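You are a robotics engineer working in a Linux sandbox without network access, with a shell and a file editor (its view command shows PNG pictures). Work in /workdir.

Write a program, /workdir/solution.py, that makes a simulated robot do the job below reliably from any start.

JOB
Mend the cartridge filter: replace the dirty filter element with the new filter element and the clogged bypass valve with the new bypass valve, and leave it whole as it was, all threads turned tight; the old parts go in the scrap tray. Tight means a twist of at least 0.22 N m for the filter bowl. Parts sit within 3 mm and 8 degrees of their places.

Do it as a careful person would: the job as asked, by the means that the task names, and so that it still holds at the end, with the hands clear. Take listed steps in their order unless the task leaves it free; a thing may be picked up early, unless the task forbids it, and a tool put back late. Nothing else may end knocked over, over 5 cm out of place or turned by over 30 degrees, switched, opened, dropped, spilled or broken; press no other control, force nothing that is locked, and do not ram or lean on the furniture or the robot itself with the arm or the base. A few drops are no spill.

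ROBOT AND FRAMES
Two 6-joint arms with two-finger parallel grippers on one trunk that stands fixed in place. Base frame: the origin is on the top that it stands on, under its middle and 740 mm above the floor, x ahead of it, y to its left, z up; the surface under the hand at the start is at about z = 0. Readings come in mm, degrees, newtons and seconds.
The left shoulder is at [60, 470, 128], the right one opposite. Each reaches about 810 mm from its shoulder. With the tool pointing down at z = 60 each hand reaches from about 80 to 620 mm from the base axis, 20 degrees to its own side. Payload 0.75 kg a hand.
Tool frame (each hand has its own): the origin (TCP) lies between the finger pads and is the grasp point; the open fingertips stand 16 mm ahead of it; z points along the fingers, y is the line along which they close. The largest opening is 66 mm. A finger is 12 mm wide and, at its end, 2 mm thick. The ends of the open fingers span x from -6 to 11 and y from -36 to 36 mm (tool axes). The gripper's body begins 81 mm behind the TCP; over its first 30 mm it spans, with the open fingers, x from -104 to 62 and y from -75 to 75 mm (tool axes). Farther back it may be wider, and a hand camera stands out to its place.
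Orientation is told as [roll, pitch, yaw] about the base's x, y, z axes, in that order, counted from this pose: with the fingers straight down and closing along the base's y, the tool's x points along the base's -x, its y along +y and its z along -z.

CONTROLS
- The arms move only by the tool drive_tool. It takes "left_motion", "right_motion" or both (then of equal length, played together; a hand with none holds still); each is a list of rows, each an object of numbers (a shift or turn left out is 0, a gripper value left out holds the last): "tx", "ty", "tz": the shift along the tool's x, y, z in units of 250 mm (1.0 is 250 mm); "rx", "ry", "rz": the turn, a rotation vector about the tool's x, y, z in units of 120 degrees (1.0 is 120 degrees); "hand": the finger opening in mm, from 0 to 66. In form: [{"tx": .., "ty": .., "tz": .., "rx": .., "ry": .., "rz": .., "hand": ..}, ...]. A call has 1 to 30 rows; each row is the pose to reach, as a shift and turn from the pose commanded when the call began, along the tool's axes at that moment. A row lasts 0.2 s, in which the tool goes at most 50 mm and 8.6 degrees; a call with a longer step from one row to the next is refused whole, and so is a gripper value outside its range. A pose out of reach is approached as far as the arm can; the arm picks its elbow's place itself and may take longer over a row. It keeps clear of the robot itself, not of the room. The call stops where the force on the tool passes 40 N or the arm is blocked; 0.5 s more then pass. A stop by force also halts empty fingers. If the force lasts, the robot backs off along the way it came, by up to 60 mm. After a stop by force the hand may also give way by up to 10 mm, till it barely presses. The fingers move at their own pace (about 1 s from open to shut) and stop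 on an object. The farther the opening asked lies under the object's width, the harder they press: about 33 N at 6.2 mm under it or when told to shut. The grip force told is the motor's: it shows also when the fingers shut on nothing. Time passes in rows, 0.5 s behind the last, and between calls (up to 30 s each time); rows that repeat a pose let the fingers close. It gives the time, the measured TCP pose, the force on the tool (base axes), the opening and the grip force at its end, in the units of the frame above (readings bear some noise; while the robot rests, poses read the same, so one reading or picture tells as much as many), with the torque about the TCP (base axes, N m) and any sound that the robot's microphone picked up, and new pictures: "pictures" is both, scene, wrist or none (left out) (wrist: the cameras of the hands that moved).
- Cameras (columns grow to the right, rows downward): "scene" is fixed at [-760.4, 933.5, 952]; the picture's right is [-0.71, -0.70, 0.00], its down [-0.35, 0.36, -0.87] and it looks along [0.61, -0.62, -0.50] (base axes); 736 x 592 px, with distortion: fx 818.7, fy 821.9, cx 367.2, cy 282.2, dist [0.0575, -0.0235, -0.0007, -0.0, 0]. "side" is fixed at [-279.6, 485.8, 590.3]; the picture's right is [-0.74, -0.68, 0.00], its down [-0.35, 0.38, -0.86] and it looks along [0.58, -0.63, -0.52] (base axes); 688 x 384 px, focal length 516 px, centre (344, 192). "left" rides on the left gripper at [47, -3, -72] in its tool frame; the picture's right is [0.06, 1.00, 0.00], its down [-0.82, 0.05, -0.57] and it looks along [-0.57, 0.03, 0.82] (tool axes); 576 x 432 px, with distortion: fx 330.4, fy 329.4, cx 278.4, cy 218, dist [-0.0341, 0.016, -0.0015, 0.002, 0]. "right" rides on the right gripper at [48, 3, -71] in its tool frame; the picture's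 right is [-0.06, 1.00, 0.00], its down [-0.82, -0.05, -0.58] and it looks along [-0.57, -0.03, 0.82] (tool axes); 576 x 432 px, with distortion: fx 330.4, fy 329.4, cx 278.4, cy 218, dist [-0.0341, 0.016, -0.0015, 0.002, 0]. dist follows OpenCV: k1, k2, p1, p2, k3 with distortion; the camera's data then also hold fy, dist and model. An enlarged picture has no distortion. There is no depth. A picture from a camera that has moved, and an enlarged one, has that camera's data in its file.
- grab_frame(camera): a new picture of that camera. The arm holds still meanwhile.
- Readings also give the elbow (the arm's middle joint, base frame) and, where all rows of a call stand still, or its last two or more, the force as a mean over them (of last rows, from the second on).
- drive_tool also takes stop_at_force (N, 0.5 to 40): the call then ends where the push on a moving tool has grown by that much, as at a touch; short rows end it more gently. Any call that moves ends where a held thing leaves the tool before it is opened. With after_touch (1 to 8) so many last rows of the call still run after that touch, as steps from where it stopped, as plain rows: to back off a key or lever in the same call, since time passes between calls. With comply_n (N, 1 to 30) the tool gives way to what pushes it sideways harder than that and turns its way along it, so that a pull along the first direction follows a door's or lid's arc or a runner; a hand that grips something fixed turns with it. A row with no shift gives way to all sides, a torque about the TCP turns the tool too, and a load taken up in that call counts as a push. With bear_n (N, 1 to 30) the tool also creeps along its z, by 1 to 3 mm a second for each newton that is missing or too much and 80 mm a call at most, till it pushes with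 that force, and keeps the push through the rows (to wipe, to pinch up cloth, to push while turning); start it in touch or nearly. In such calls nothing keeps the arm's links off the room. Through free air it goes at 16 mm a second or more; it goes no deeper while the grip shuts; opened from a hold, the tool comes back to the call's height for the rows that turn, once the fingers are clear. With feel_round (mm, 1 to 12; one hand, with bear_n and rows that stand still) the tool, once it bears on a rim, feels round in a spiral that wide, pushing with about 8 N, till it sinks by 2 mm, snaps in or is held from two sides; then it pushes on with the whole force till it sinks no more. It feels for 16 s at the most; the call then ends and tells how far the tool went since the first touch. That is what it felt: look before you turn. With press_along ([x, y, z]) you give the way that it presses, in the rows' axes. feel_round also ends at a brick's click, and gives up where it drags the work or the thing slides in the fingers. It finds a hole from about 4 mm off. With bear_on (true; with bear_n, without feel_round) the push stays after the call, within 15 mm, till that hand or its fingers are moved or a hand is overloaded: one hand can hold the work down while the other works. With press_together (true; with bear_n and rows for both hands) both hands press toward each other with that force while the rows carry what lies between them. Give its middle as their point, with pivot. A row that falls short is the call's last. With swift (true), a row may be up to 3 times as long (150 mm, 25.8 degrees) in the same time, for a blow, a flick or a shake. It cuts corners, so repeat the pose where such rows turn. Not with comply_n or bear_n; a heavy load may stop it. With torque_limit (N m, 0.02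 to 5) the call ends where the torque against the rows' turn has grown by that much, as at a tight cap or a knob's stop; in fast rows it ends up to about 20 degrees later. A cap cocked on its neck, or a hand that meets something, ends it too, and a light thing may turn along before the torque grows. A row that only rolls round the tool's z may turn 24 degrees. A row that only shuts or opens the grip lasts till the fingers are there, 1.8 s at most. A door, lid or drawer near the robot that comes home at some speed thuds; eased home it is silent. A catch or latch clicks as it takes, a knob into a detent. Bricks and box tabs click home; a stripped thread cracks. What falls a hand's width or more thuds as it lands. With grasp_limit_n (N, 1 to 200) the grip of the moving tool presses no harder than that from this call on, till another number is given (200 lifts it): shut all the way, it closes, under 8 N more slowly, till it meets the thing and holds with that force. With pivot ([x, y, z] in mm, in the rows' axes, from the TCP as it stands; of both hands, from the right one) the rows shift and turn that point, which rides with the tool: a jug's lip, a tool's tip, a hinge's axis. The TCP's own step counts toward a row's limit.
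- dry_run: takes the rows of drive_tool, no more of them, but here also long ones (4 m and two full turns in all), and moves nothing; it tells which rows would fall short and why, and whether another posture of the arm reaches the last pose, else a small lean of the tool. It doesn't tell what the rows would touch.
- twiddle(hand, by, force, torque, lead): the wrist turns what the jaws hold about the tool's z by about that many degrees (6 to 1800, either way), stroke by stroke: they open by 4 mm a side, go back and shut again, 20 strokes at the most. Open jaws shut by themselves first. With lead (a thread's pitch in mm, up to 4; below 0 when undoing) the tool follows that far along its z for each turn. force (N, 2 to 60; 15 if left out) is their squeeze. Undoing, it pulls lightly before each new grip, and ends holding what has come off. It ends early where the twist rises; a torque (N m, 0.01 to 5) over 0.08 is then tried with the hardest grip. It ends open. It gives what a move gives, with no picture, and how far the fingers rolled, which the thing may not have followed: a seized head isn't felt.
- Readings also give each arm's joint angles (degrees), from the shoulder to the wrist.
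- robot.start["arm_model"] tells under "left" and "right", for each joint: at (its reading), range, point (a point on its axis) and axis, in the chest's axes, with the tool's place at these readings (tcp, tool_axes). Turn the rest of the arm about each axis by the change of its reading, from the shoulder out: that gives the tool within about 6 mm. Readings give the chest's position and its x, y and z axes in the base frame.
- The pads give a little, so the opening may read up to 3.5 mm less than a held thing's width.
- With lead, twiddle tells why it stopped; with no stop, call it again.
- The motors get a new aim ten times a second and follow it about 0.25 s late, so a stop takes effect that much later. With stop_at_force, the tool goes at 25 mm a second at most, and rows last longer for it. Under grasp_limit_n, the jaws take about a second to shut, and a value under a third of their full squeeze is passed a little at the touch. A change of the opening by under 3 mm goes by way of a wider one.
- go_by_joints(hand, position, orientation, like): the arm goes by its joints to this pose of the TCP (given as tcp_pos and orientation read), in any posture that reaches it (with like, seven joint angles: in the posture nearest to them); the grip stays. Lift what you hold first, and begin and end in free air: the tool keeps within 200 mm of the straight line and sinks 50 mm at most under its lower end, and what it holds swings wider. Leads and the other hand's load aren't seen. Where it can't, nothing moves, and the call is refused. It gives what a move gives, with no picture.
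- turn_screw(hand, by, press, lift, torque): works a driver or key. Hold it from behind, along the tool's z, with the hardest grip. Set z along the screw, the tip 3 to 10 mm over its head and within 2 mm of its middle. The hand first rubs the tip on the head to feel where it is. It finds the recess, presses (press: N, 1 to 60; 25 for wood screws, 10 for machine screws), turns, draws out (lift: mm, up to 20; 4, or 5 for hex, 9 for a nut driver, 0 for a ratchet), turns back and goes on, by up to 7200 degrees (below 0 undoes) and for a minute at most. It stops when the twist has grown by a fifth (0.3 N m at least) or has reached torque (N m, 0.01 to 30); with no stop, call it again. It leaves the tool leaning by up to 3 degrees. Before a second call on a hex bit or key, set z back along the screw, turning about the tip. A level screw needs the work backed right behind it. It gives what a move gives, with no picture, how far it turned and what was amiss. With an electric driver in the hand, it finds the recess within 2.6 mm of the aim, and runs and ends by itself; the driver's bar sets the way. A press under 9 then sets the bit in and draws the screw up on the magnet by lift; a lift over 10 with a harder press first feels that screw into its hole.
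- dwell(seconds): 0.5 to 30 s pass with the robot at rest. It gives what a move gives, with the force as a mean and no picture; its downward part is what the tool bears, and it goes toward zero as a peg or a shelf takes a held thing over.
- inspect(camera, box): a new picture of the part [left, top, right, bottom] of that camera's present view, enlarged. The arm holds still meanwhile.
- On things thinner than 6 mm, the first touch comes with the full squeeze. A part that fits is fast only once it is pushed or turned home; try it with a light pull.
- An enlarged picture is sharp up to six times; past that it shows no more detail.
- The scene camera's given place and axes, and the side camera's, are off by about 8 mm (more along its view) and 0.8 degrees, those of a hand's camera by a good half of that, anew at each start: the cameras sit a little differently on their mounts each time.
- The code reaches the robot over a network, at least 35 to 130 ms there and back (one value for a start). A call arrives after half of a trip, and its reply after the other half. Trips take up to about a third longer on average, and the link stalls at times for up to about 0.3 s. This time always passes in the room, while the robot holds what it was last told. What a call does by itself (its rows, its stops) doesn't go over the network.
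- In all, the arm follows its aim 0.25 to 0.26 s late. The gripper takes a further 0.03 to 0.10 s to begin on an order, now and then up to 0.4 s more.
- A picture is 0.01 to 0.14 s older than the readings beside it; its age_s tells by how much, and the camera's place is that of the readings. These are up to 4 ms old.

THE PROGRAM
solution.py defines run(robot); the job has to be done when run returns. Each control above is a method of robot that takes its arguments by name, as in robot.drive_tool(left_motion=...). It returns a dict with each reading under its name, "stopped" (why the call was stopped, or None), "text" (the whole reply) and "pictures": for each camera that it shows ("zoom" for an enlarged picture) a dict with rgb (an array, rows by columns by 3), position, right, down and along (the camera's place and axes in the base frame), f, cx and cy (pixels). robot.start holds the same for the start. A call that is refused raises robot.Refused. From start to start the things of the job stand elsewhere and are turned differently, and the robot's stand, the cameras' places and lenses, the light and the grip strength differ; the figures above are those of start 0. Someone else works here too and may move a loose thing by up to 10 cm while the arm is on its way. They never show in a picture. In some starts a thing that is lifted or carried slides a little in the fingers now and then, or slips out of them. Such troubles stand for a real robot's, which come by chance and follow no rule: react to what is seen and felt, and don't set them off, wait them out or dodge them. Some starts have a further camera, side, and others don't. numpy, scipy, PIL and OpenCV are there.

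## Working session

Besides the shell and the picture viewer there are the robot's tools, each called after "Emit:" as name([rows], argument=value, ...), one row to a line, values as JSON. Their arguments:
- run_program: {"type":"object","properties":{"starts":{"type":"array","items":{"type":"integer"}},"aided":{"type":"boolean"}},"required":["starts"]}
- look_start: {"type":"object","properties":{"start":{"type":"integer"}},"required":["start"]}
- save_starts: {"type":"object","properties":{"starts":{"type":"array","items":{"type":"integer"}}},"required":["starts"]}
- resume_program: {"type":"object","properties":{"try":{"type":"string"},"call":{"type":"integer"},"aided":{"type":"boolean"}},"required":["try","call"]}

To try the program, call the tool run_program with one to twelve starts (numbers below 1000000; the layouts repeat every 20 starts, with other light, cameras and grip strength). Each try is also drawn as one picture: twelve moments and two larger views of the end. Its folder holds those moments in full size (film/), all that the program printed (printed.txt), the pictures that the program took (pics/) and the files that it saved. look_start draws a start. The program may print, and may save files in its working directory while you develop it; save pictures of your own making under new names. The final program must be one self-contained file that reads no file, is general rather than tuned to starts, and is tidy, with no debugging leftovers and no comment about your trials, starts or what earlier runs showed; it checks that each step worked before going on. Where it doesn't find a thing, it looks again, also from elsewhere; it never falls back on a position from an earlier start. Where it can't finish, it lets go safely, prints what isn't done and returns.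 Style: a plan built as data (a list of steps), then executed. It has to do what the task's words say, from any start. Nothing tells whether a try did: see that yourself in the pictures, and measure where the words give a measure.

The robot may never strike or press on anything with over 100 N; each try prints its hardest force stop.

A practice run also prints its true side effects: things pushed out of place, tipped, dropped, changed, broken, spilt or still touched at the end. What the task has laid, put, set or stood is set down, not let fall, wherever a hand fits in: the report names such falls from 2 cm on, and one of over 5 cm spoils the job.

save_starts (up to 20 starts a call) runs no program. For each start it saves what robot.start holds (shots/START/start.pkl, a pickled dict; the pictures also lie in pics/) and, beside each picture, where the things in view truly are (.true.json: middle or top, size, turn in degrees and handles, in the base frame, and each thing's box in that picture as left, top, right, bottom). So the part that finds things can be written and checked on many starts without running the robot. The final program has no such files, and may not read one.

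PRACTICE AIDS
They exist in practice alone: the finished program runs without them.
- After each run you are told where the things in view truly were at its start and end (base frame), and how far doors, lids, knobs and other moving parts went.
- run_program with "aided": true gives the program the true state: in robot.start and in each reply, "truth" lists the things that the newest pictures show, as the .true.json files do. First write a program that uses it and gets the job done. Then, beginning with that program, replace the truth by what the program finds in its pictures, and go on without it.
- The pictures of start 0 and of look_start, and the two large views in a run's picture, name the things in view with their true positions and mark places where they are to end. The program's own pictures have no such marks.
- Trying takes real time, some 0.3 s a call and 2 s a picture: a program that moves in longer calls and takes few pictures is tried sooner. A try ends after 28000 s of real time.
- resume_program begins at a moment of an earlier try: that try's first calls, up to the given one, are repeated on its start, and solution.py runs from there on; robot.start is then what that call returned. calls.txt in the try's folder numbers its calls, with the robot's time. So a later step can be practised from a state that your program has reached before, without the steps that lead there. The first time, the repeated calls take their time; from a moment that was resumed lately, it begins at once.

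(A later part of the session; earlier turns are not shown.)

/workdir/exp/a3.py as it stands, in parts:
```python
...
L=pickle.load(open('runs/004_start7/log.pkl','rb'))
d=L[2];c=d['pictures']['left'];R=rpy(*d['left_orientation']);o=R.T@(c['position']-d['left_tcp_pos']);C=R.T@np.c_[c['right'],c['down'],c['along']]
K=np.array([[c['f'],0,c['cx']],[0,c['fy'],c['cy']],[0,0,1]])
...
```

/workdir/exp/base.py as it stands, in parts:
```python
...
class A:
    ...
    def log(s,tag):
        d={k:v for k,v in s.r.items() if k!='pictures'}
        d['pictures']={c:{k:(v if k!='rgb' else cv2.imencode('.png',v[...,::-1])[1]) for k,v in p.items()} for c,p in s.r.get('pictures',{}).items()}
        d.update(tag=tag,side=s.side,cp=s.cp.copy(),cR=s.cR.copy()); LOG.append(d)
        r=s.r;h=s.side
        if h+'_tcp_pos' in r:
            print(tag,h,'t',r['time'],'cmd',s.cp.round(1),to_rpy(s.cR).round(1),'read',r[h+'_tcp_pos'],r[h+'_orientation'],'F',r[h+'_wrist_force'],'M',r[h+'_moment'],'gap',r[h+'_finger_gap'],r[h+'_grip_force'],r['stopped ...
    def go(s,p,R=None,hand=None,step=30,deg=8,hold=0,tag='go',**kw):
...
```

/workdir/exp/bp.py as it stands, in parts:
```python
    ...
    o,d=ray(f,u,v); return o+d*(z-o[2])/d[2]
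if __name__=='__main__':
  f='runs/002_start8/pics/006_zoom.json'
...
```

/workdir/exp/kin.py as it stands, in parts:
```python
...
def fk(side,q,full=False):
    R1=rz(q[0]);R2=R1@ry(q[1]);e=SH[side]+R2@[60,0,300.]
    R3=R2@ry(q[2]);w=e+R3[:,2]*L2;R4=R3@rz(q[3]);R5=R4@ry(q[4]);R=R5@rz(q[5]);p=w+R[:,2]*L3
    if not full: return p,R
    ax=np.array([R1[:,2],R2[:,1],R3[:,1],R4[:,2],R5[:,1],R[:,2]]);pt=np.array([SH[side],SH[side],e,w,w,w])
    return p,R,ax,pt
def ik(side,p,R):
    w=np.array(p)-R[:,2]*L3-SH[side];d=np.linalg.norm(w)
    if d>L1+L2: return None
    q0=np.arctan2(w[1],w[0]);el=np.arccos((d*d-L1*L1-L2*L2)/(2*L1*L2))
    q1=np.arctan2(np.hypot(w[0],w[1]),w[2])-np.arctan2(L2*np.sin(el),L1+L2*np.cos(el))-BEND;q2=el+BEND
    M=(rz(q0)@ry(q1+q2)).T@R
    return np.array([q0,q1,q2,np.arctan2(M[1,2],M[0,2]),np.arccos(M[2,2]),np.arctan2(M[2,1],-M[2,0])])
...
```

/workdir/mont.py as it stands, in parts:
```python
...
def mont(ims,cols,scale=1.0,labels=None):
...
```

```bash
cd /workdir; cat > src/10_geometry.py <<'E'
import itertools
from dataclasses import dataclass

import cv2
import numpy as np
from scipy.ndimage import gaussian_filter1d
from scipy.spatial.transform import Rotation

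# ---------------------------------------------------------------------------
# Geometry. Lengths are in mm, angles in radians, poses are 4 x 4 matrices.
# ---------------------------------------------------------------------------

DEG = np.pi / 180
X, Y, Z = np.eye(3)


def unit(v):
    return v / np.maximum(np.linalg.norm(v, axis=-1, keepdims=True), 1e-12)


def length(v):
    return float(np.linalg.norm(v))


def pose(turn=np.eye(3), place=(0, 0, 0)):
    result = np.eye(4)
    result[:3, :3], result[:3, 3] = turn, place
    return result


def shift(place):
    return pose(place=place)


def spin(vector):
    """The rotation matrix of a rotation vector."""
    return cv2.Rodrigues(np.asarray(vector, float))[0]


def spin_of(turn):
    return Rotation.from_matrix(turn).as_rotvec()


def nudge(six):
    return pose(spin(six[3:]), six[:3])


def inverse(frame):
    return pose(frame[:3, :3].T, -frame[:3, :3].T @ frame[:3, 3])


def offset(start, end):
    """Shift and rotation vector from one pose to another, in the axes of the first."""
    step = inverse(start) @ end
    return np.r_[step[:3, 3], spin_of(step[:3, :3])]


def carry(frame, points):
    return np.asarray(points) @ frame[:3, :3].T + frame[:3, 3]


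def angle_between(a, b):
    return float(np.arctan2(length(np.cross(a, b)), np.dot(a, b)))


def swing(a, b):
    """The shortest rotation that takes direction a to direction b."""
    axis = np.cross(a, b)
    if length(axis) < 1e-9:
        axis = np.cross(a, X if abs(a[0]) < 0.9 else Y)
    return spin(unit(axis) * angle_between(a, b))


def flat_pose(x, y, yaw=0.0, z=0.0):
    return pose(spin(Z * yaw), (x, y, z))


def slopes(function, at, step=1e-5):
    """Value and Jacobian of a vector function."""
    value = function(at)
    return value, np.array([(function(at + step * e) - value) / step for e in np.eye(len(at))]).T


class Solid:
    """A convex body between two rings of corners.

    `lines` names the edges that show in pictures: o outline, t top rim, b bottom rim.
    """

    def __init__(self, low, high, lines="", colour=None):
        low, high = np.array(low, float), np.array(high, float)
        self.corners, self.lines, self.colour = np.vstack([low, high]), lines, colour
        self.middle = self.corners.mean(0)
        self.radius = np.linalg.norm(self.corners - self.middle, axis=1).max()
        low_next, high_next = np.roll(low, -1, 0), np.roll(high, -1, 0)
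        self.normals = np.vstack([unit(np.cross(high_next - low, high - low_next)), -Z, Z])
        self.limits = (self.corners @ self.normals.T).max(0)
        self.segments = np.stack([np.vstack([low, high, low]), np.vstack([low_next, high_next, high])], 1)

    def showing(self, eye):
        facing = self.normals @ eye > self.limits
        side, bottom, top = facing[:-2], facing[-2], facing[-1]
        outline = "o" in self.lines
        return np.r_[(side | bottom) if "b" in self.lines else (side != bottom) & outline,
                     (side | top) if "t" in self.lines else (side != top) & outline,
                     (side != np.roll(side, 1)) & outline]

    def hides(self, points, eye, margin):
        sight = unit(points - eye)
        near = np.linalg.norm(np.cross(sight, self.middle - eye), axis=1) < self.radius + 2 * abs(margin)
        room = self.limits + margin - points[near] @ self.normals.T
        rate = (eye - points[near]) @ self.normals.T + 1e-12
        enter = np.where(rate < 0, room / rate, 0).max(1, initial=0)
        leave = np.where(rate > 0, room / rate, 1).min(1, initial=1)
        near[near] = enter < leave
        return near

    def distance(self, points):
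        """A lower bound of each point's distance; negative inside."""
        return (points @ self.normals.T - self.limits).max(-1)


def drum(radius, z0, z1, lines="", colour=None, at=(0, 0), top_radius=None, sides=36):
    turn = np.arange(sides) * 2 * np.pi / sides

    def ring(r, z):
        return np.c_[at[0] + r * np.cos(turn), at[1] + r * np.sin(turn), np.full(sides, z)]
    return Solid(ring(radius, z0), ring(top_radius or radius, z1), lines, colour)


def slab(half_x, half_y, corner, z0, z1, lines="", colour=None, at=(0, 0)):
    turn = np.concatenate([(k + np.linspace(0, 1, 4)) * np.pi / 2 for k in range(4)])
    centres = np.repeat([(1, 1), (-1, 1), (-1, -1), (1, -1)], 4, 0) * (half_x - corner, half_y - corner)
    ring = at + centres + corner * np.c_[np.cos(turn), np.sin(turn)]
    return Solid(np.c_[ring, np.full(16, z0)], np.c_[ring, np.full(16, z1)], lines, colour)


def hidden(points, eye, bodies, margin):
    """Which points the bodies, given as (solids, pose), hide from the eye."""
    result = np.zeros(len(points), bool)
    for solids, frame in bodies:
        back = inverse(frame)
        local, local_eye = carry(back, points), carry(back, eye)
        for solid in solids:
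            result |= solid.hides(local, local_eye, margin)
    return result


def edge_samples(solids, eye, spacing):
    """Points and directions on those edges of a shape that an eye in its frame sees."""
    ends = np.concatenate([s.segments[s.showing(eye)] for s in solids])
    run = ends[:, 1] - ends[:, 0]
    size = np.linalg.norm(run, axis=1)
    total = np.cumsum(size)
    marks = np.arange(spacing / 2, total[-1], spacing)
    which = np.searchsorted(total, marks)
    along = unit(run[which])
    points = ends[which, 1] - along * (total[which] - marks)[:, None]
    keep = ~hidden(points, eye, [(solids, np.eye(4))], -0.15)
    return points[keep], along[keep]


E
cat > exp/vis0.py <<'E'
class View:
    def __init__(self,picture):
        rgb=picture['rgb']
        if rgb.ndim<3: rgb=cv2.imdecode(rgb,1)[...,::-1]
        rgb=np.ascontiguousarray(rgb)
        self.f=picture['f']; self.centre=np.array([picture['cx'],picture['cy']])-0.5
        if 'dist' in picture:
            cx,cy=self.centre
            rgb=cv2.undistort(rgb,np.array([[self.f,0,cx],[0,picture['fy'],cy],[0,0,1]]),np.array(picture['dist'],float),None,np.array([[self.f,0,cx],[0,self.f,cy],[0,0,1]]))
        self.rgb=rgb; self.size=np.array(rgb.shape[1::-1])
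        U,_,V=np.linalg.svd(np.c_[picture['right'],picture['down'],picture['along']])
        self.told=pose(U@V,picture['position']); self.pose=self.told.copy()
    def pixels(self,local): return self.centre+self.f*local[...,:2]/np.maximum(local[...,2:],1)
    def project(self,points): return self.pixels(carry(inverse(self.pose),points))
    def inside(self,px,border=4): return np.all((px>border)&(px<self.size-1-border),axis=-1)
    def sample(self,px,image=None):
        px=px.astype(np.float32)
        return cv2.remap(self.rgb.astype(np.float32) if image is None else image,px[...,0],px[...,1],cv2.INTER_LINEAR,borderMode=cv2.BORDER_REPLICATE)
    def find_edges(self,px,normal,reach):
        steps=np.arange(-reach-3,reach+3.01,0.5)
        line=px[:,None]+steps[:,None]*normal[:,None]
        along=(normal[:,::-1]*(1,-1))[:,None]
        prof=sum(self.sample(line+k*along) for k in(-1,0,1))/3
        slope=np.linalg.norm(gaussian_filter1d(prof,1.2,axis=1,order=1),axis=2)*2
        strength=np.minimum(slope/(gaussian_filter1d(prof.max(2),4,axis=1)+25)/0.25,1)
        peak=(slope>np.roll(slope,1,1))&(slope>=np.roll(slope,-1,1))&(abs(steps)<=reach)
        merit=peak*strength*np.exp(-(steps/reach)**2)
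        k=np.clip(merit.argmax(1),1,len(steps)-2);i=np.arange(len(px))
        a,b,c=slope[i,k-1],slope[i,k],slope[i,k+1]
        d=steps[k]+0.25*np.clip((c-a)/np.maximum(2*b-a-c,1e-6),-1,1)
        return px+d[:,None]*normal,peak[i,k]*np.clip((strength[i,k]-0.15)/0.85,0,1)
def draw(view,bodies,occ=(),scale=1,spacing=2.5,col=(255,255,0)):
    im=cv2.resize(view.rgb[...,::-1],None,fx=scale,fy=scale,interpolation=cv2.INTER_CUBIC)
    for k,(solids,T) in enumerate(bodies):
        P,_=edge_samples(solids,carry(inverse(T),view.pose[:3,3]),spacing); P=carry(T,P)
        P=P[~hidden(P,view.pose[:3,3],list(occ)+[b for j,b in enumerate(bodies) if j!=k],0.)]
        px=view.project(P); px=((px[view.inside(px,1)]+0.5)*scale).astype(int)
        im[px[:,1],px[:,0]]=col
    return im
E
cat > exp/ba.py <<'E'
# generic offline bundle adjustment with free dimensions
def par_samples(solids,eye,spacing):
    show=np.concatenate([s.showing(eye) for s in solids]); seg=np.concatenate([s.segments for s in solids]); idx=np.nonzero(show)[0]
    size=np.linalg.norm(seg[idx,1]-seg[idx,0],axis=1);total=np.cumsum(size);marks=np.arange(spacing/2,total[-1],spacing)
    w=np.searchsorted(total,marks);fr=1-(total[w]-marks)/size[w];w=idx[w]
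    P=seg[w,0]+fr[:,None]*(seg[w,1]-seg[w,0]);keep=~hidden(P,eye,[(solids,np.eye(4))],-0.15)
    return w[keep],fr[keep],P[keep],unit(seg[w,1]-seg[w,0])[keep]
def bundle(views,build,D,free,reaches,prior=None,spacing=2.5,dsig=3.):
    for reach in reaches:
        solids=build(D);seg=np.concatenate([s.segments for s in solids])
        dseg=[(np.concatenate([s.segments for s in build(dict(D,**{k:D[k]+1e-4}))])-seg)/1e-4 for k in free]
        S=np.eye(len(free))/dsig**2;g=np.zeros(len(free));keepv=[];allr=[]
        for v in views:
            rch=reach*getattr(v,'k',1)
            eye=v.pose[:3,3];w,fr,P,Tn=par_samples(solids,eye,spacing)
            px=v.project(P);ok=v.inside(px,6)&~hidden(P,eye,[(s,v.pose@T) for s,T in getattr(v,'occ',[])]+getattr(v,'wocc',[]),1.5)
            if hasattr(v,'use'): ok&=v.use(P)
            w,fr,P,Tn,px=w[ok],fr[ok],P[ok],Tn[ok],px[ok]
            if len(w)<10: v.q=0;v.H=np.zeros((6,6));continue
            n=unit(v.project(P+Tn*.1)-px)[:,::-1]*(1,-1);m,wt=v.find_edges(px,n,rch)
            loc=carry(inverse(v.pose),P)
            r,J=slopes(lambda x:((v.pixels(carry(inverse(nudge(x)),loc))-m)*n).sum(1),np.zeros(6))
            JD=np.array([((v.project(P+1e-4*(d[w,0]*(1-fr[:,None])+d[w,1]*fr[:,None]))-px)*n).sum(1)/1e-4 for d in dseg]).reshape(len(free),len(r)).T
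            v.q=np.mean((abs(r)<1*getattr(v,'k',1))&(wt>0.1));v.n=len(r);v.res=(w,r,wt)
            sig=np.array([20,20,20,.1,.1,.1]) if prior is None else prior
            e0=np.zeros(6) if prior is None else offset(v.prior,v.pose)
            x=np.zeros(6)
            for it in range(4):
                W=wt/(1+((r+J@x)/(rch*0.25))**2)**2/(getattr(v,'k',1)*max(1,reach/3))**2
                H=J.T@(J*W[:,None])+np.diag(1/sig**2);b=J.T@(W*r)+e0/sig**2;x=-np.linalg.solve(H,b)
            v.H=H;C=J.T@(JD*W[:,None]);Hi=np.linalg.inv(H)
            if v.q>0.4 or reach>4: S+=JD.T@(JD*W[:,None])-C.T@Hi@C;g+=JD.T@(W*r)-C.T@Hi@b
            keepv.append((v,Hi,b,C));allr.append(r[wt>0.3])
        dx=-np.linalg.solve(S,g) if free else np.zeros(0)
        for v,Hi,b,C in keepv: v.pose=v.pose@nudge(-Hi@(b+C@dx))
        for k,d in zip(free,dx): D[k]+=d
    print('med res',np.median(abs(np.concatenate(allr))).round(3),'q',np.percentile([v.q for v in views],[0,10,50,90]).round(2))
    if free: print({k:(round(float(D[k]),2),round(float(s),2)) for k,s in zip(free,np.sqrt(np.diag(np.linalg.inv(S))))})
E
cat > exp/f1.py <<'E'
import pickle,glob,sys
for f in('src/10_geometry.py','exp/vis0.py','exp/ba.py'): exec(open(f).read())
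sys.path.insert(0,'.');from mont import mont
np.set_printoptions(precision=2,suppress=True,linewidth=200)
def tool(d,h): return pose(Rotation.from_euler('xyz',d[h+'_orientation'],degrees=True).as_matrix()@np.diag([-1.,1,-1]),d[h+'_tcp_pos'])
def fingers(D,gap=66):
    out=[];L=45
    for s in(1,-1):
        def ring(x0,x1,y0,y1,z):
            r=[(x0,s*(gap/2+y0),z),(x1,s*(gap/2+y0),z),(x1,s*(gap/2+y1),z),(x0,s*(gap/2+y1),z)];return r[::s]
        out.append(Solid(ring(D['bx0'],D['bx1'],D['by0'],D['by1'],D['z']-L),ring(D['x0'],D['x1'],D['y0'],D['y1'],D['z']),'o'))
    return out
D=dict(x0=-2.3,x1=7.3,y0=0,y1=1.2,z=16,bx0=-12.2,bx1=17.2,by0=1,by1=19.8)
if __name__=='__main__':
  views=[]
  for f in sorted(glob.glob('shots/*/start.pkl')):
    d=pickle.load(open(f,'rb'))
    for h in('left','right'):
        v=View(d['pictures'][h]);v.prior=inverse(tool(d,h))@v.told;v.pose=v.prior.copy();v.use=lambda P:P[:,2]>D['z']-42;v.h=h
        # coarse
        P,Tn=edge_samples(fingers(D),v.pose[:3,3],2.);k=P[:,2]>-15;P,Tn=P[k],Tn[k]
        px=v.project(P);n=unit(v.project(P+Tn*.1)-px)[:,::-1]*(1,-1)
        c=v.project(np.c_[np.full(len(P),2.5),np.sign(P[:,1])*38,np.full(len(P),-5)]);n*=np.sign(((px-c)*n).sum(1))[:,None]
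        G=np.stack(np.meshgrid(*[np.arange(-12,12.1,1.)]*3),-1).reshape(-1,3)
        Q=v.project(P[None]-G[:,None]);im=np.log(cv2.GaussianBlur(v.rgb.max(2).astype(np.float32),(0,0),1.5).clip(0,110)+20)
        sc=(v.sample(Q+3*n,im)-v.sample(Q-3*n,im)).mean(1);v.pose[:3,3]+=G[sc.argmax()]
        views.append(v)
  pr=np.array([5,5,5,.45*DEG,.45*DEG,.45*DEG])
  bundle(views,fingers,D,[],[6,4],pr,1.)
  bundle(views,fingers,D,['x0','x1','y1','z','bx0','bx1','by0','by1'],[4,3,2,2,2,2,2],pr,1.)
  E=np.array([np.r_[v.pose[:3,3]-v.prior[:3,3],offset(v.prior,v.pose)[3:]/DEG] for v in views])
  print(E.mean(0),E.std(0),abs(E).max(0));print(E[0::2].mean(0),E[1::2].mean(0));print(np.array([v.prior[:3,3] for v in views[:6]]),np.array([v.pose[:3,3] for v in views[:6]]))
  print(np.std([v.pose[:3,3] for v in views[::2]],0),np.std([v.prior[:3,3] for v in views[::2]],0))
  cv2.imwrite('v/a.png',mont([draw(v,[(fingers(D),np.eye(4))],spacing=1)[100:330] for v in sorted(views,key=lambda v:v.q)[:4]],2))
E
rm -f v/*; python3 exp/f1.py
```

```text
med res 0.258 q [0.91 0.94 0.97 0.99]
med res 0.081 q [0.94 0.97 0.99 1.  ]
{'x0': (-1.66, 0.62), 'x1': (8.33, 0.62), 'y1': (1.64, 0.08), 'z': (15.74, 0.65), 'bx0': (-15.9, 0.79), 'bx1': (18.15, 0.64), 'by0': (3.46, 0.27), 'by1': (18.52, 0.74)}
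[ 0.   -0.57  0.01 -0.01 -0.01  0.02] [3.08 2.4  4.23 0.26 0.27 0.24] [ 8.04  7.03 10.07  0.62  0.7   0.61]
[-0.86 -0.52  0.87 -0.02  0.15 -0.01] [ 0.87 -0.61 -0.86 -0.   -0.16  0.06]
[[ 48.02  -3.31 -72.62]
 [ 46.5    2.5  -71.34]
 [ 47.74  -2.27 -72.61]
 [ 47.18   1.97 -71.63]
 [ 47.59  -2.14 -72.31]
 [ 48.02   1.99 -71.51]] [[ 39.98  -0.29 -68.43]
 [ 45.81   3.7  -68.27]
 [ 49.71  -2.82 -75.99]
 [ 50.72   2.19 -69.76]
 [ 45.24  -2.93 -69.06]
 [ 47.67   5.22 -72.06]]
[3.01 2.39 4.2 ] [0.39 0.56 0.21]
```

View /workdir/v/a.png

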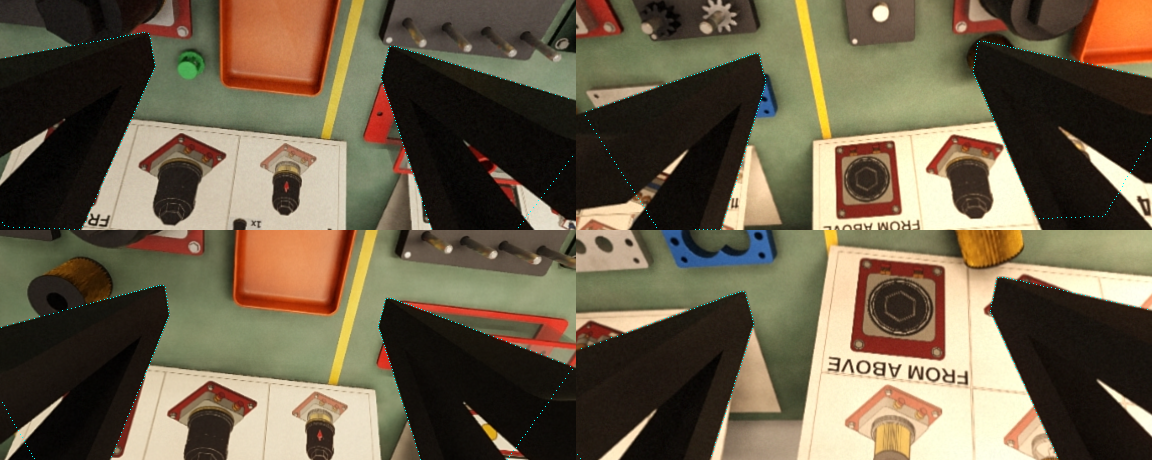

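```bash
cd /workdir; cat > exp/s1.py <<'E'
__name__='x';exec(open('exp/f1.py').read())
DF=dict(x0=-1.66,x1=8.33,y0=0,y1=1.64,z=15.74,bx0=-15.9,bx1=18.15,by0=3.46,by1=18.5)
def finger_occ(gap):
    out=[]
    for s in(1,-1):
        def ring(x0,x1,y0,y1,z):
            r=[(x0,s*(gap/2+y0),z),(x1,s*(gap/2+y0),z),(x1,s*(gap/2+y1),z),(x0,s*(gap/2+y1),z)];return r[::s]
        out.append(Solid(ring(-26,26,5.5,36,-60),ring(-2,8.5,0,1.7,16)))
    return out
def station(D):
    s=[slab(D['px'],D['py'],D['pr'],0,D['pz'],'o'),slab(D['bx'],D['by'],D['br'],D['pz'],D['bz'],'t')]
    for a in(1,-1):
        for b in(1,-1): s+=[drum(D['wr'],D['pz'],D['wz'],'t',at=(a*D['wx'],b*D['wy']),sides=20),drum(4.6,7,11,at=(a*D['wx'],b*D['wy']),sides=8)]
        s.append(slab(9,7,1,9,23,at=(-50,20*a)))
    s+=[drum(38,26,38),drum(35,38,112,top_radius=33),drum(D['cr']+.1,D['cz']-1,D['cz'],'t',top_radius=D['cr']),drum(20.8,110,130,sides=6)]
    s+=[slab(D['dx'],D['dy'],D['dr'],0,D['dz'],'t',at=(D['dcx'],D['dcy'])),drum(D['gr'],D['dz'],D['gz'],'o',at=(D['gx'],D['gy']),sides=20),drum(D['hr'],D['dz']-1,D['dz'],'t',at=(D['hx'],D['hy']),sides=20)]
    for a in(1,-1): s.append(drum(D['sr'],D['dz'],D['dz']+.5,'t',at=(D['dcx']+a*D['sx'],D['dcy']-a*D['sy']),sides=12))
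    s.append(slab(D['tx'],D['ty'],D['tr'],0,D['tz'],'o',at=(D['tcx'],D['tcy'])))
    s+=[slab(200,D['lw'],.1,-1,0,'t',at=(0,D['l1'])),slab(200,D['lw'],.1,-1,0,'t',at=(0,D['l2']))]
    return s
D=dict(px=62,py=52,pr=6,pz=6,bx=42,by=42,br=8,bz=26,wr=6,wz=7,wx=54,wy=44,cr=32,cz=114,dx=73,dy=38,dr=4,dz=16,dcx=-10,dcy=-138,gr=9,gz=30,gx=23,gy=-138,hr=10.5,hx=-52,hy=-138,sr=3,sx=67.5,sy=31.5,tx=95,ty=57.5,tr=12,tz=30,tcx=10,tcy=144.6,lw=6,l1=225,l2=-225)
def coarse(v,solids,occ):
    P,Tn=edge_samples(solids,v.pose[:3,3],6.)
    im=np.log(cv2.GaussianBlur(v.rgb.astype(np.float32),(0,0),1.5)+20)
    gx,gy=cv2.Sobel(im,-1,1,0)/8,cv2.Sobel(im,-1,0,1)/8
    m=np.ones(im.shape[:2],np.float32)
    for s,T in occ:
        for so in s: cv2.fillConvexPoly(m,cv2.convexHull(v.pixels(carry(T,so.corners)).astype(np.int32)),0)
    m=cv2.erode(m,np.ones((9,9)));m[:3]=m[-3:]=0;m[:,:3]=m[:,-3:]=0
    px=v.project(P);n=unit(v.project(P+Tn*.1)-px)[:,::-1]*(1,-1);b=np.round(np.arctan2(n[:,1],n[:,0])/np.pi*8).astype(int)%8
    M=[np.minimum(np.linalg.norm(gx*np.cos(a)+gy*np.sin(a),axis=2),.1) for a in np.arange(8)*np.pi/8]
    M=np.array([cv2.GaussianBlur((M[k]-M[(k+4)%8])*m,(0,0),2) for k in range(8)])
    G=np.stack(np.meshgrid(np.arange(-10,10.1,.6),np.arange(-10,10.1,.6),np.arange(-9,9.1,1.5)),-1).reshape(-1,3)*DEG
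    loc=carry(inverse(v.pose),P);Q=v.pixels(loc@Rotation.from_rotvec(G).as_matrix()).round().astype(int).clip(0,v.size-1)
    sc=M[b,Q[...,1],Q[...,0]].sum(1);v.pose=v.pose@pose(spin(G[sc.argmax()]))
def load(run,B):
    views=[]
    L=pickle.load(open(f'runs/{run}/log.pkl','rb'));mount={}
    for h in('left','right'):
        d=L[0];v=View(d['pictures'][h]);v.prior=inverse(tool(d,h))@v.told;v.pose=v.prior.copy();v.use=lambda P:P[:,2]>-26
        P,Tn=edge_samples(fingers(DF),v.pose[:3,3],2.);k=P[:,2]>-15;P,Tn=P[k],Tn[k]
        px=v.project(P);n=unit(v.project(P+Tn*.1)-px)[:,::-1]*(1,-1)
        c=v.project(np.c_[np.full(len(P),2.5),np.sign(P[:,1])*38,np.full(len(P),-5)]);n*=np.sign(((px-c)*n).sum(1))[:,None]
        G=np.stack(np.meshgrid(*[np.arange(-12,12.1,1.)]*3),-1).reshape(-1,3)
        Q=v.project(P[None]-G[:,None]);im=np.log(cv2.GaussianBlur(v.rgb.max(2).astype(np.float32),(0,0),1.5).clip(0,110)+20)
        sc=(v.sample(Q+3*n,im)-v.sample(Q-3*n,im)).mean(1);v.pose[:3,3]+=G[sc.argmax()]
        bundle([v],fingers,DF,[],[6,4,3,2,2],np.array([5,5,5,.45*DEG,.45*DEG,.45*DEG]),1.);mount[h]=v.pose
    for d in L:
        if d['tag']!='view':continue
        h=d['side'];v=View(d['pictures'][h]);v.h=h;v.run=run;v.B=np.array(B);v.mount=mount[h];v.d={k:x for k,x in d.items() if k not in('pictures','truth')}
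        v.pose=shift(-v.B)@tool(d,h)@mount[h];v.occ=[(finger_occ(d[h+'_finger_gap']),inverse(mount[h]))];v.use=lambda P:abs(P[:,0])<195
        coarse(v,station(D),v.occ);views.append(v)
    return views
E
cat > exp/s2.py <<'E'
exec(open('exp/s1.py').read())
views=[]
for run,B in((7,(315,38,0)),(2,(315,-62,0)),(8,(265,138,0)),(16,(315,-12,0))): views+=load(f'005_start{run}',B)
bundle(views,station,D,[],[8,6,5])
bundle(views,station,D,[k for k in D if k not in('tcy','wx')],[6,4,3,3,2,2,2])
pickle.dump([{k:x for k,x in v.__dict__.items() if k in('pose','told','h','run','B','mount','d','H','q','n')} for v in views],open('exp/views1.pkl','wb'))
s=sorted(views,key=lambda v:v.q)
cv2.imwrite('v/a.png',mont([draw(v,[(station(D),np.eye(4))],[(x,v.pose@T) for x,T in v.occ],spacing=2) for v in (s[0],s[10],s[20],s[50],s[100],s[150])],3))
E
rm -f v/*; time python3 exp/s2.py | tail -3
```

```text
med res 0.659 q [0.34 0.49 0.6  0.7 ]
med res 0.186 q [0.29 0.67 0.83 0.89]
{'px': (61.97, 0.03), 'py': (51.81, 0.03), 'pr': (8.0, 0.15), 'pz': (8.46, 0.12), 'bx': (41.33, 0.02), 'by': (41.29, 0.02), 'br': (6.84, 0.07), 'bz': (26.95, 0.08), 'wr': (6.37, 3.0), 'wz': (7.32, 3.0), 'wy': (43.67, 3.0), 'cr': (31.48, 0.02), 'cz': (114.46, 0.09), 'dx': (72.84, 0.03), 'dy': (38.36, 0.02), 'dr': (3.94, 0.15), 'dz': (16.44, 0.08), 'dcx': (-9.9, 0.03), 'dcy': (-136.57, 0.05), 'gr': (8.61, 0.03), 'gz': (30.5, 0.13), 'gx': (22.48, 0.04), 'gy': (-136.61, 0.06), 'hr': (9.97, 0.02), 'hx': (-52.48, 0.05), 'hy': (-136.47, 0.06), 'sr': (3.03, 0.03), 'sx': (66.82, 0.05), 'sy': (32.36, 0.04), 'tx': (93.86, 0.03), 'ty': (57.06, 0.03), 'tr': (10.06, 0.12), 'tz': (30.36, 0.11), 'tcx': (10.39, 0.04), 'lw': (6.34, 0.01), 'l1': (227.25, 0.07), 'l2': (-228.23, 0.09)}
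real	3m56.565s
user	3m25.581s
sys	1m0.701s
```

View /workdir/v/a.png

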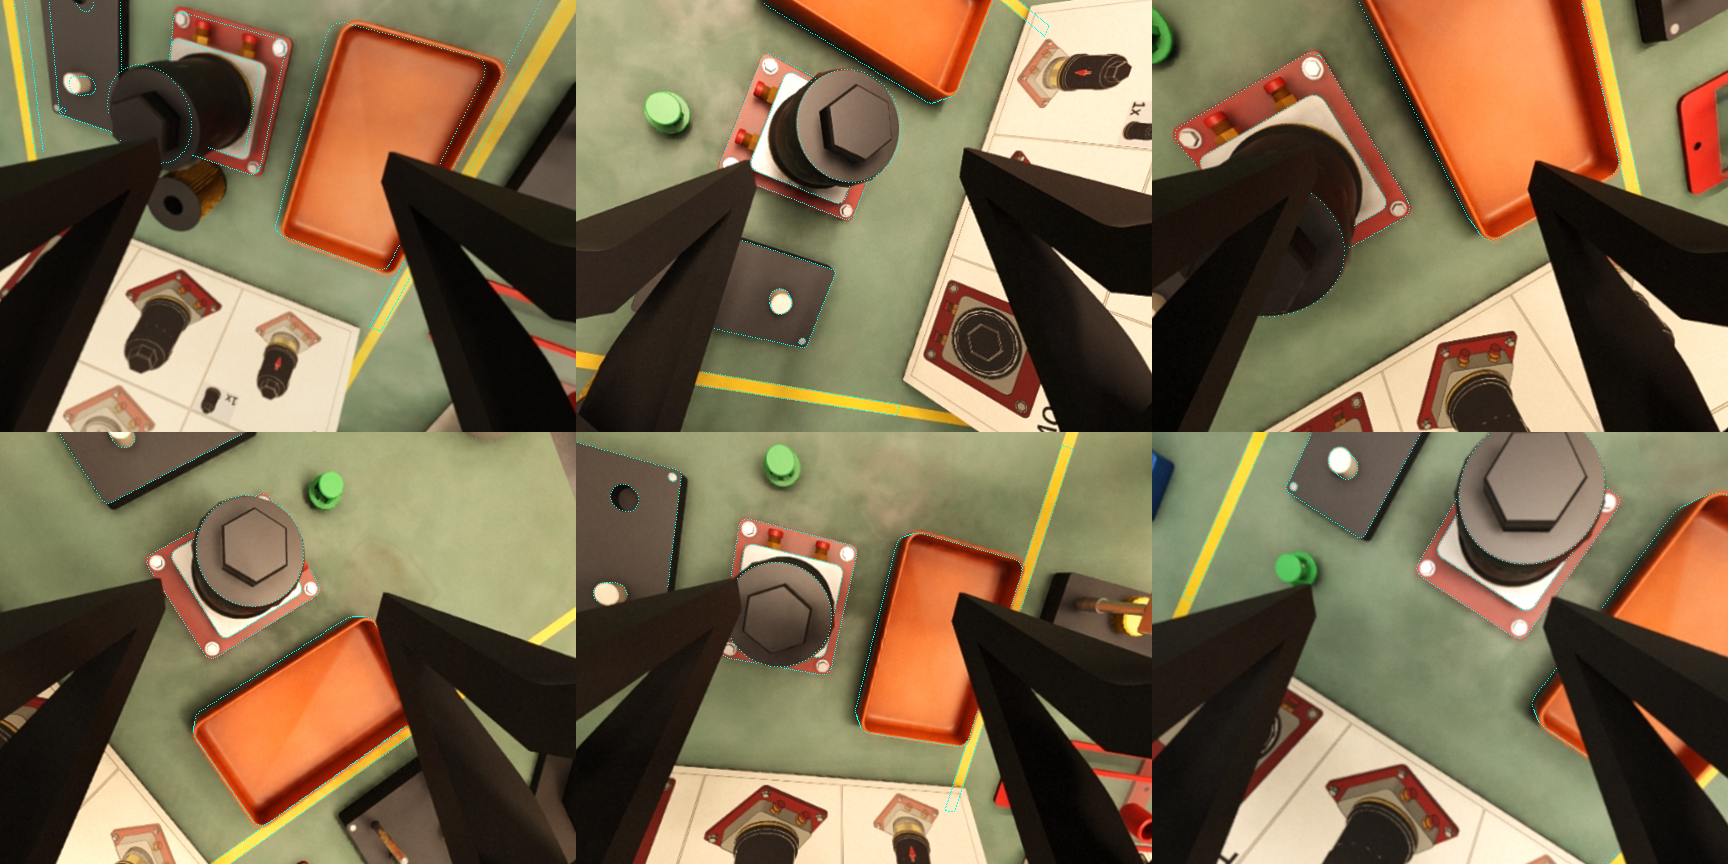

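```bash
cd /workdir; export OMP_NUM_THREADS=1; python3 - <<'E'
s=open('src/10_geometry.py').read()
s=s.replace('''def slab(half_x, half_y, corner, z0, z1, lines="", colour=None, at=(0, 0)):''','''def slab(half_x, half_y, corner, z0, z1, lines="", colour=None, at=(0, 0), draft=0.0):''')
s=s.replace('''    ring = at + centres + corner * np.c_[np.cos(turn), np.sin(turn)]
    return Solid(np.c_[ring, np.full(16, z0)], np.c_[ring, np.full(16, z1)], lines, colour)
''','''
    def ring(r, z):
        return np.c_[at + centres + r * np.c_[np.cos(turn), np.sin(turn)], np.full(16, z)]
    return Solid(ring(corner - draft, z0), ring(corner, z1), lines, colour)
''')
open('src/10_geometry.py','w').write(s)
s=open('exp/s1.py').read()
s=s.replace("at=(D['tcx'],D['tcy']))","at=(D['tcx'],D['tcy']),draft=D['td'])").replace("drum(4.6,7,11,","drum(4.4,9,12.5,").replace("D['pz'],D['wz'],'t'","D['pz'],D['pz']+1,'t'")
s=s.replace("def coarse","D.update(pr=8,pz=8,bx=41.3,by=41.3,br=7,bz=26.5,cr=31.5,dy=38.4,dcy=-136.6,gr=8.6,gx=22.5,gy=-136.6,hr=10,hx=-52.5,hy=-136.6,sx=67,sy=32.4,tx=94.5,tr=11,td=3,lw=6.3,l1=227.5,l2=-228);del D['wz']\ndef coarse")
s=s.replace("def load(run,B):","def load(run,B,co=True):").replace("        coarse(v,station(D),v.occ);views.append(v)","        if co: coarse(v,station(D),v.occ)\n        views.append(v)")
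open('exp/s1.py','w').write(s)
E
cat > exp/s2.py <<'E'
exec(open('exp/s1.py').read())
views=[]
for run,B in((7,(315,38,0)),(2,(315,-62,0)),(8,(265,138,0)),(16,(315,-12,0))): views+=load(f'005_start{run}',B,False)
for v,o in zip(views,pickle.load(open('exp/views1.pkl','rb'))): v.pose=o['pose']
D['tcy']=144.5
bundle(views,station,D,[k for k in D if k not in('tcy',)],[3,3,2,2,2,1.5,1.5,1.5])
pickle.dump([{k:x for k,x in v.__dict__.items() if k in('pose','told','h','run','B','mount','d','H','q','n')} for v in views],open('exp/views2.pkl','wb'))
E
time python3 exp/s2.py | tail -2
cat > exp/c1.py <<'E'
__name__='x';exec(open('exp/f1.py').read());exec(open('exp/kin.py').read())
from scipy.optimize import least_squares
V=[v for v in pickle.load(open('exp/views2.pkl','rb')) if v['q']>0.6]
for run in sorted({v['run'] for v in V}):
  for h in('left','right'):
    W=[v for v in V if v['run']==run and v['h']==h]
    E=[]
    for v in W:
        v['T']=tool(v['d'],h);v['qq']=ik(h,v['T'][:3,3],v['T'][:3,:3]);v['true']=shift(v['B'])@v['pose']@inverse(v['mount'])
        E.append(np.r_[v['true'][:3,3]-v['T'][:3,3],spin_of(v['true'][:3,:3]@v['T'][:3,:3].T)/DEG])
    E=np.array(E);print(run,h,len(W),'err mean',E.mean(0),'std',E.std(0))
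    def res(x):
        out=[]
        for v in W:
            p,R=fk(h,v['qq']+x[:6]*DEG);T=pose(R,p+x[6:9])@nudge(np.r_[x[9:12],x[12:15]*DEG])
            out.append(np.r_[v['true'][:3,3]-T[:3,3],spin_of(v['true'][:3,:3]@T[:3,:3].T)/DEG*4])
        return np.r_[np.ravel(out),x[6:12]/2,x[12:15]/.3]
    r=least_squares(res,np.zeros(15),loss='soft_l1');print('    ',r.x,'res',r.fun[:-9].reshape(-1,6).std(0)/[1,1,1,4,4,4])
E
python3 exp/c1.py
```

```text
med res 0.129 q [0.28 0.69 0.89 0.95]
{'px': (62.18, 0.03), 'py': (51.97, 0.02), 'pr': (6.23, 0.13), 'pz': (6.18, 0.09), 'bx': (41.1, 0.02), 'by': (41.07, 0.02), 'br': (6.78, 0.07), 'bz': (26.01, 0.08), 'wr': (6.32, 0.01), 'wx': (53.24, 0.02), 'wy': (43.21, 0.02), 'cr': (31.23, 0.01), 'cz': (112.98, 0.09), 'dx': (72.36, 0.03), 'dy': (38.19, 0.02), 'dr': (3.95, 0.13), 'dz': (15.79, 0.08), 'dcx': (-9.87, 0.03), 'dcy': (-135.77, 0.05), 'gr': (8.56, 0.03), 'gz': (29.84, 0.13), 'gx': (22.25, 0.04), 'gy': (-135.74, 0.05), 'hr': (9.91, 0.02), 'hx': (-52.21, 0.04), 'hy': (-135.59, 0.05), 'sr': (3.01, 0.03), 'sx': (66.41, 0.04), 'sy': (32.19, 0.04), 'tx': (92.82, 0.03), 'ty': (56.45, 0.03), 'tr': (7.59, 0.13), 'tz': (29.67, 0.09), 'tcx': (10.06, 0.03), 'lw': (6.3, 0.01), 'l1': (226.43, 0.06), 'l2': (-226.53, 0.08), 'td': (1.37, 0.04)}
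005_start16 left 13 err mean [ 5.07 -1.24 -6.02  4.18 -3.21  5.69] std [1.71 1.52 4.33 1.92 1.48 0.88]
     [-1.16  0.35  0.48  5.81  0.98 -6.67 -0.54 -8.75  0.4   0.99 -0.29 -0.77  0.08 -0.1   0.  ] res [0.6  0.69 0.84 0.2  0.2  0.09]
005_start16 right 34 err mean [ 2.07  2.39  0.53 -1.79 -2.96  0.56] std [1.01 1.23 2.74 0.62 0.3  0.41]
     [ 1.11  0.1  -0.14 -3.59  0.09  0.43  0.27  3.59  0.72  0.55  0.06 -0.4   0.06 -0.02  0.  ] res [0.42 0.54 0.49 0.17 0.12 0.05]
005_start2 left 8 err mean [ 3.86 -7.1  -6.77  4.07 -7.25  2.13] std [1.59 1.46 6.2  1.78 0.85 0.74]
     [-2.94  0.53  0.21  9.27 -0.33 -4.03 -0.49 -7.67  0.91  0.64 -0.42 -0.03  0.08  0.05  0.  ] res [0.32 0.45 0.52 0.08 0.25 0.14]
005_start2 right 35 err mean [-1.53  2.33  3.54  0.73 -0.57  1.  ] std [0.55 0.54 1.11 0.2  0.31 0.12]
     [ 0.27 -0.23 -0.21 -0.1  -0.59 -0.78 -1.17 -0.29  0.32  0.29 -0.07 -0.22  0.09  0.19  0.  ] res [0.28 0.38 0.84 0.16 0.07 0.06]
005_start7 left 36 err mean [-3.32 -0.27  1.53 -1.22  0.77 -2.33] std [1.09 0.95 1.82 0.71 0.81 0.32]
     [ 0.38  0.23 -0.57 -1.38  0.03  2.78 -3.11  2.27 -0.02  0.44 -0.11 -0.16  0.05  0.03  0.  ] res [0.32 0.58 1.3  0.31 0.16 0.08]
005_start7 right 13 err mean [-5.88  7.05  5.38  3.22  1.33 -4.63] std [1.76 1.01 3.11 0.6  0.56 0.61]
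     [-0.42 -0.09 -0.05  1.78 -2.52  4.24 -7.78 -0.89  0.87  0.75  0.02 -1.3  -0.2  -0.23  0.  ] res [0.37 0.9  2.04 0.31 0.07 0.11]
005_start8 left 34 err mean [-5.46 -2.76  3.14 -3.35  1.88  0.32] std [2.5  1.36 2.92 0.74 0.97 0.51]
     [ 1.09 -0.4   0.22 -3.45 -1.69  1.07 -4.3   3.16  1.18  0.23 -0.12 -0.2  -0.02 -0.03  0.  ] res [0.79 1.07 1.9  0.33 0.2  0.08]
005_start8 right 13 err mean [-1.16  5.93 -3.38 -2.18 -6.29  2.24] std [1.25 0.71 2.13 0.37 0.19 0.56]
     [ 2.23  0.66 -0.45 -6.38 -0.02 -0.84 -1.11  3.38  0.85  0.61  0.37 -0.08  0.02 -0.1  -0.  ] res [0.3  0.26 0.21 0.06 0.06 0.03]
real	0m40.845s
user	0m38.575s
sys	0m0.952s
```

```bash
cd /workdir; export OMP_NUM_THREADS=1; cat > exp/c2.py <<'E'
__name__='x';exec(open('exp/f1.py').read());exec(open('exp/kin.py').read())
from scipy.optimize import least_squares
np.set_printoptions(precision=2,suppress=True,linewidth=200,floatmode='fixed',sign=' ')
V=[v for v in pickle.load(open('exp/views2.pkl','rb')) if v['q']>0.7]
for v in V:
    h=v['h'];v['T']=tool(v['d'],h);v['qq']=ik(h,v['T'][:3,3],v['T'][:3,:3]);v['true']=shift(v['B'])@v['pose']@inverse(v['mount'])
if sys.argv[0].endswith('c2.py'):
  for run,h in(('005_start8','left'),):
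    W=sorted([v for v in V if v['run']==run and v['h']==h],key=lambda v:v['qq'][1])
    for v in W:
        dq=(ik(h,v['true'][:3,3],v['true'][:3,:3])-v['qq'])/DEG
        print((v['qq']/DEG).round().astype(int),dq,v['true'][:3,3]-v['T'][:3,3],(ik(h,v['d']['cp'],v['d']['cR'])-v['qq'])[:3]/DEG)
E
python3 exp/c2.py
```

```text
[ -66  -23  117   -7   63 -149] [ 0.55 -1.35  0.68 -3.30 -1.29  0.49] [-6.25 -2.55  6.19] [ 0.37 -0.77  0.49]
[-73 -19 111   5  72 -83] [ 0.27 -1.23  0.58 -3.20 -1.23  0.24] [-8.77 -2.59  3.76] [ 0.20 -0.52  0.23]
[-60 -18 105   1  92 -27] [ 0.57 -1.35  0.69 -3.33 -1.21  0.49] [-8.10 -3.81  2.99] [ 0.30 -0.61  0.24]
[-46 -14 103 -22  90  -2] [ 0.87 -1.50  1.01 -3.39 -1.51  0.68] [-4.60 -4.39  7.14] [ 0.06  0.28 -0.73]
[-72 -14 100   3  90 -68] [ 0.43 -1.23  0.68 -3.39 -1.33  0.43] [-9.20 -2.84  2.69] [-0.05 -0.86  0.70]
[-43 -13 107 -11  84  34] [ 1.04 -1.51  1.10 -3.45 -1.47  0.94] [-4.50 -4.14  4.76] [-0.22 -0.49  0.28]
[ -36   -8  109  -27   72 -119] [ 1.12 -1.37  1.03 -3.41 -1.44  0.97] [ 0.06 -2.96  8.17] [ 0.26  0.14  0.34]
[ -42   -8  101  -25   83 -130] [ 1.00 -1.27  0.85 -3.44 -1.41  0.81] [-1.92 -4.28  8.35] [-0.07 -0.94  0.37]
[-79  -7 108  19  82   7] [ 0.31 -1.32  0.85 -3.42 -1.24  0.40] [-9.90 -0.30 -0.79] [ 0.07 -1.03  0.42]
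[ -50   -6   97  -12   82 -127] [ 0.95 -1.30  0.91 -3.46 -1.48  0.83] [-4.00 -3.84  6.20] [-0.05 -0.69  0.27]
[-70  -4 106  22  81 -17] [ 0.48 -1.31  0.97 -3.40 -1.41  0.58] [-8.71 -1.03 -1.60] [-0.20 -1.12  0.77]
[-55  -3 102   6  83 -21] [ 0.86 -1.43  1.19 -3.47 -1.67  0.90] [-6.33 -3.15  1.31] [ 0.47 -0.74  0.28]
[-71   3  88  -2  91 -43] [ 0.62 -1.29  0.99 -3.44 -1.63  0.65] [-7.47 -2.82  3.89] [ 0.01  0.33 -0.77]
[-86   6  84  23 103   2] [ 0.48 -1.21  0.78 -3.52 -1.39  0.62] [-7.93  0.07 -1.52] [ 0.18 -1.16  0.16]
[-37   7  89 -29  92 -97] [ 1.08 -1.36  1.31 -3.44 -1.67  1.13] [-0.79 -3.75  7.78] [ 0.00  0.19 -0.34]
[-63   8  83   0  95  10] [ 0.74 -1.44  1.26 -3.48 -1.76  0.71] [-6.64 -2.84  3.12] [ 0.26 -1.45  0.76]
[-60   8  87   8  89  19] [ 0.80 -1.42  1.31 -3.44 -1.76  0.77] [-6.16 -2.44  1.32] [-0.16 -1.18  0.60]
[-66   9  79   4 104  -8] [ 0.71 -1.31  1.08 -3.52 -1.64  0.71] [-6.83 -2.80  1.95] [ 0.19 -0.03 -0.36]
[-66   9  86  -2  98   6] [ 0.65 -1.42  1.22 -3.52 -1.72  0.58] [-7.48 -3.14  3.08] [ 0.10 -1.25  0.53]
[-46  10  85 -16  96 -29] [ 0.93 -1.39  1.33 -3.40 -1.76  0.91] [-3.35 -4.19  5.53] [-0.02 -1.04  0.22]
[-44  10  82  -2  98  12] [ 1.01 -1.50  1.57 -3.45 -1.96  1.02] [-4.23 -3.40  2.24] [ 0.12  0.67 -0.98]
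[-76  11  80   8  85 -76] [ 0.56 -1.17  0.87 -3.40 -1.59  0.59] [-7.21 -2.33  3.03] [ 0.22  0.21  0.19]
[-53  12  82  -1  94  16] [ 0.87 -1.46  1.48 -3.44 -1.87  0.83] [-5.13 -3.16  2.63] [ 0.08  0.04 -0.27]
[-38  13  85 -26  86 -61] [ 0.92 -1.46  1.41 -3.25 -1.85  0.90] [-0.58 -3.46  8.07] [-0.02 -1.00  0.30]
[-69  14  71   3 109   5] [ 0.69 -1.41  1.35 -3.54 -1.86  0.63] [-6.79 -2.26  1.79] [-0.05 -0.79 -0.27]
[-66  16  79  12 102 -42] [ 0.72 -1.42  1.40 -3.56 -1.88  0.74] [-6.73 -1.88 -0.41] [ 0.10 -1.36  0.65]
[-79  16  71  18 109 -27] [ 0.56 -1.35  1.24 -3.53 -1.75  0.53] [-6.92 -0.76 -1.11] [ 0.28  0.32 -0.85]
[-46  16  74  -5 112 -18] [ 0.96 -1.48  1.60 -3.43 -1.94  0.97] [-4.31 -3.15  2.00] [ 0.22 -0.72 -0.15]
[-65  20  68  -1 105 -20] [ 0.75 -1.54  1.62 -3.50 -2.05  0.75] [-6.00 -2.61  3.00] [ 0.17  0.06 -0.37]
[-61  24  68   1 111 -15] [ 0.79 -1.55  1.75 -3.51 -2.12  0.85] [-5.56 -2.39  1.17] [ 0.05  0.54 -1.03]
[-51  30  47 -22 113 -57] [ 1.00 -2.21  3.07 -3.40 -2.89  1.36] [-3.14 -1.86  6.79] [ 0.19 -0.13  0.13]
```

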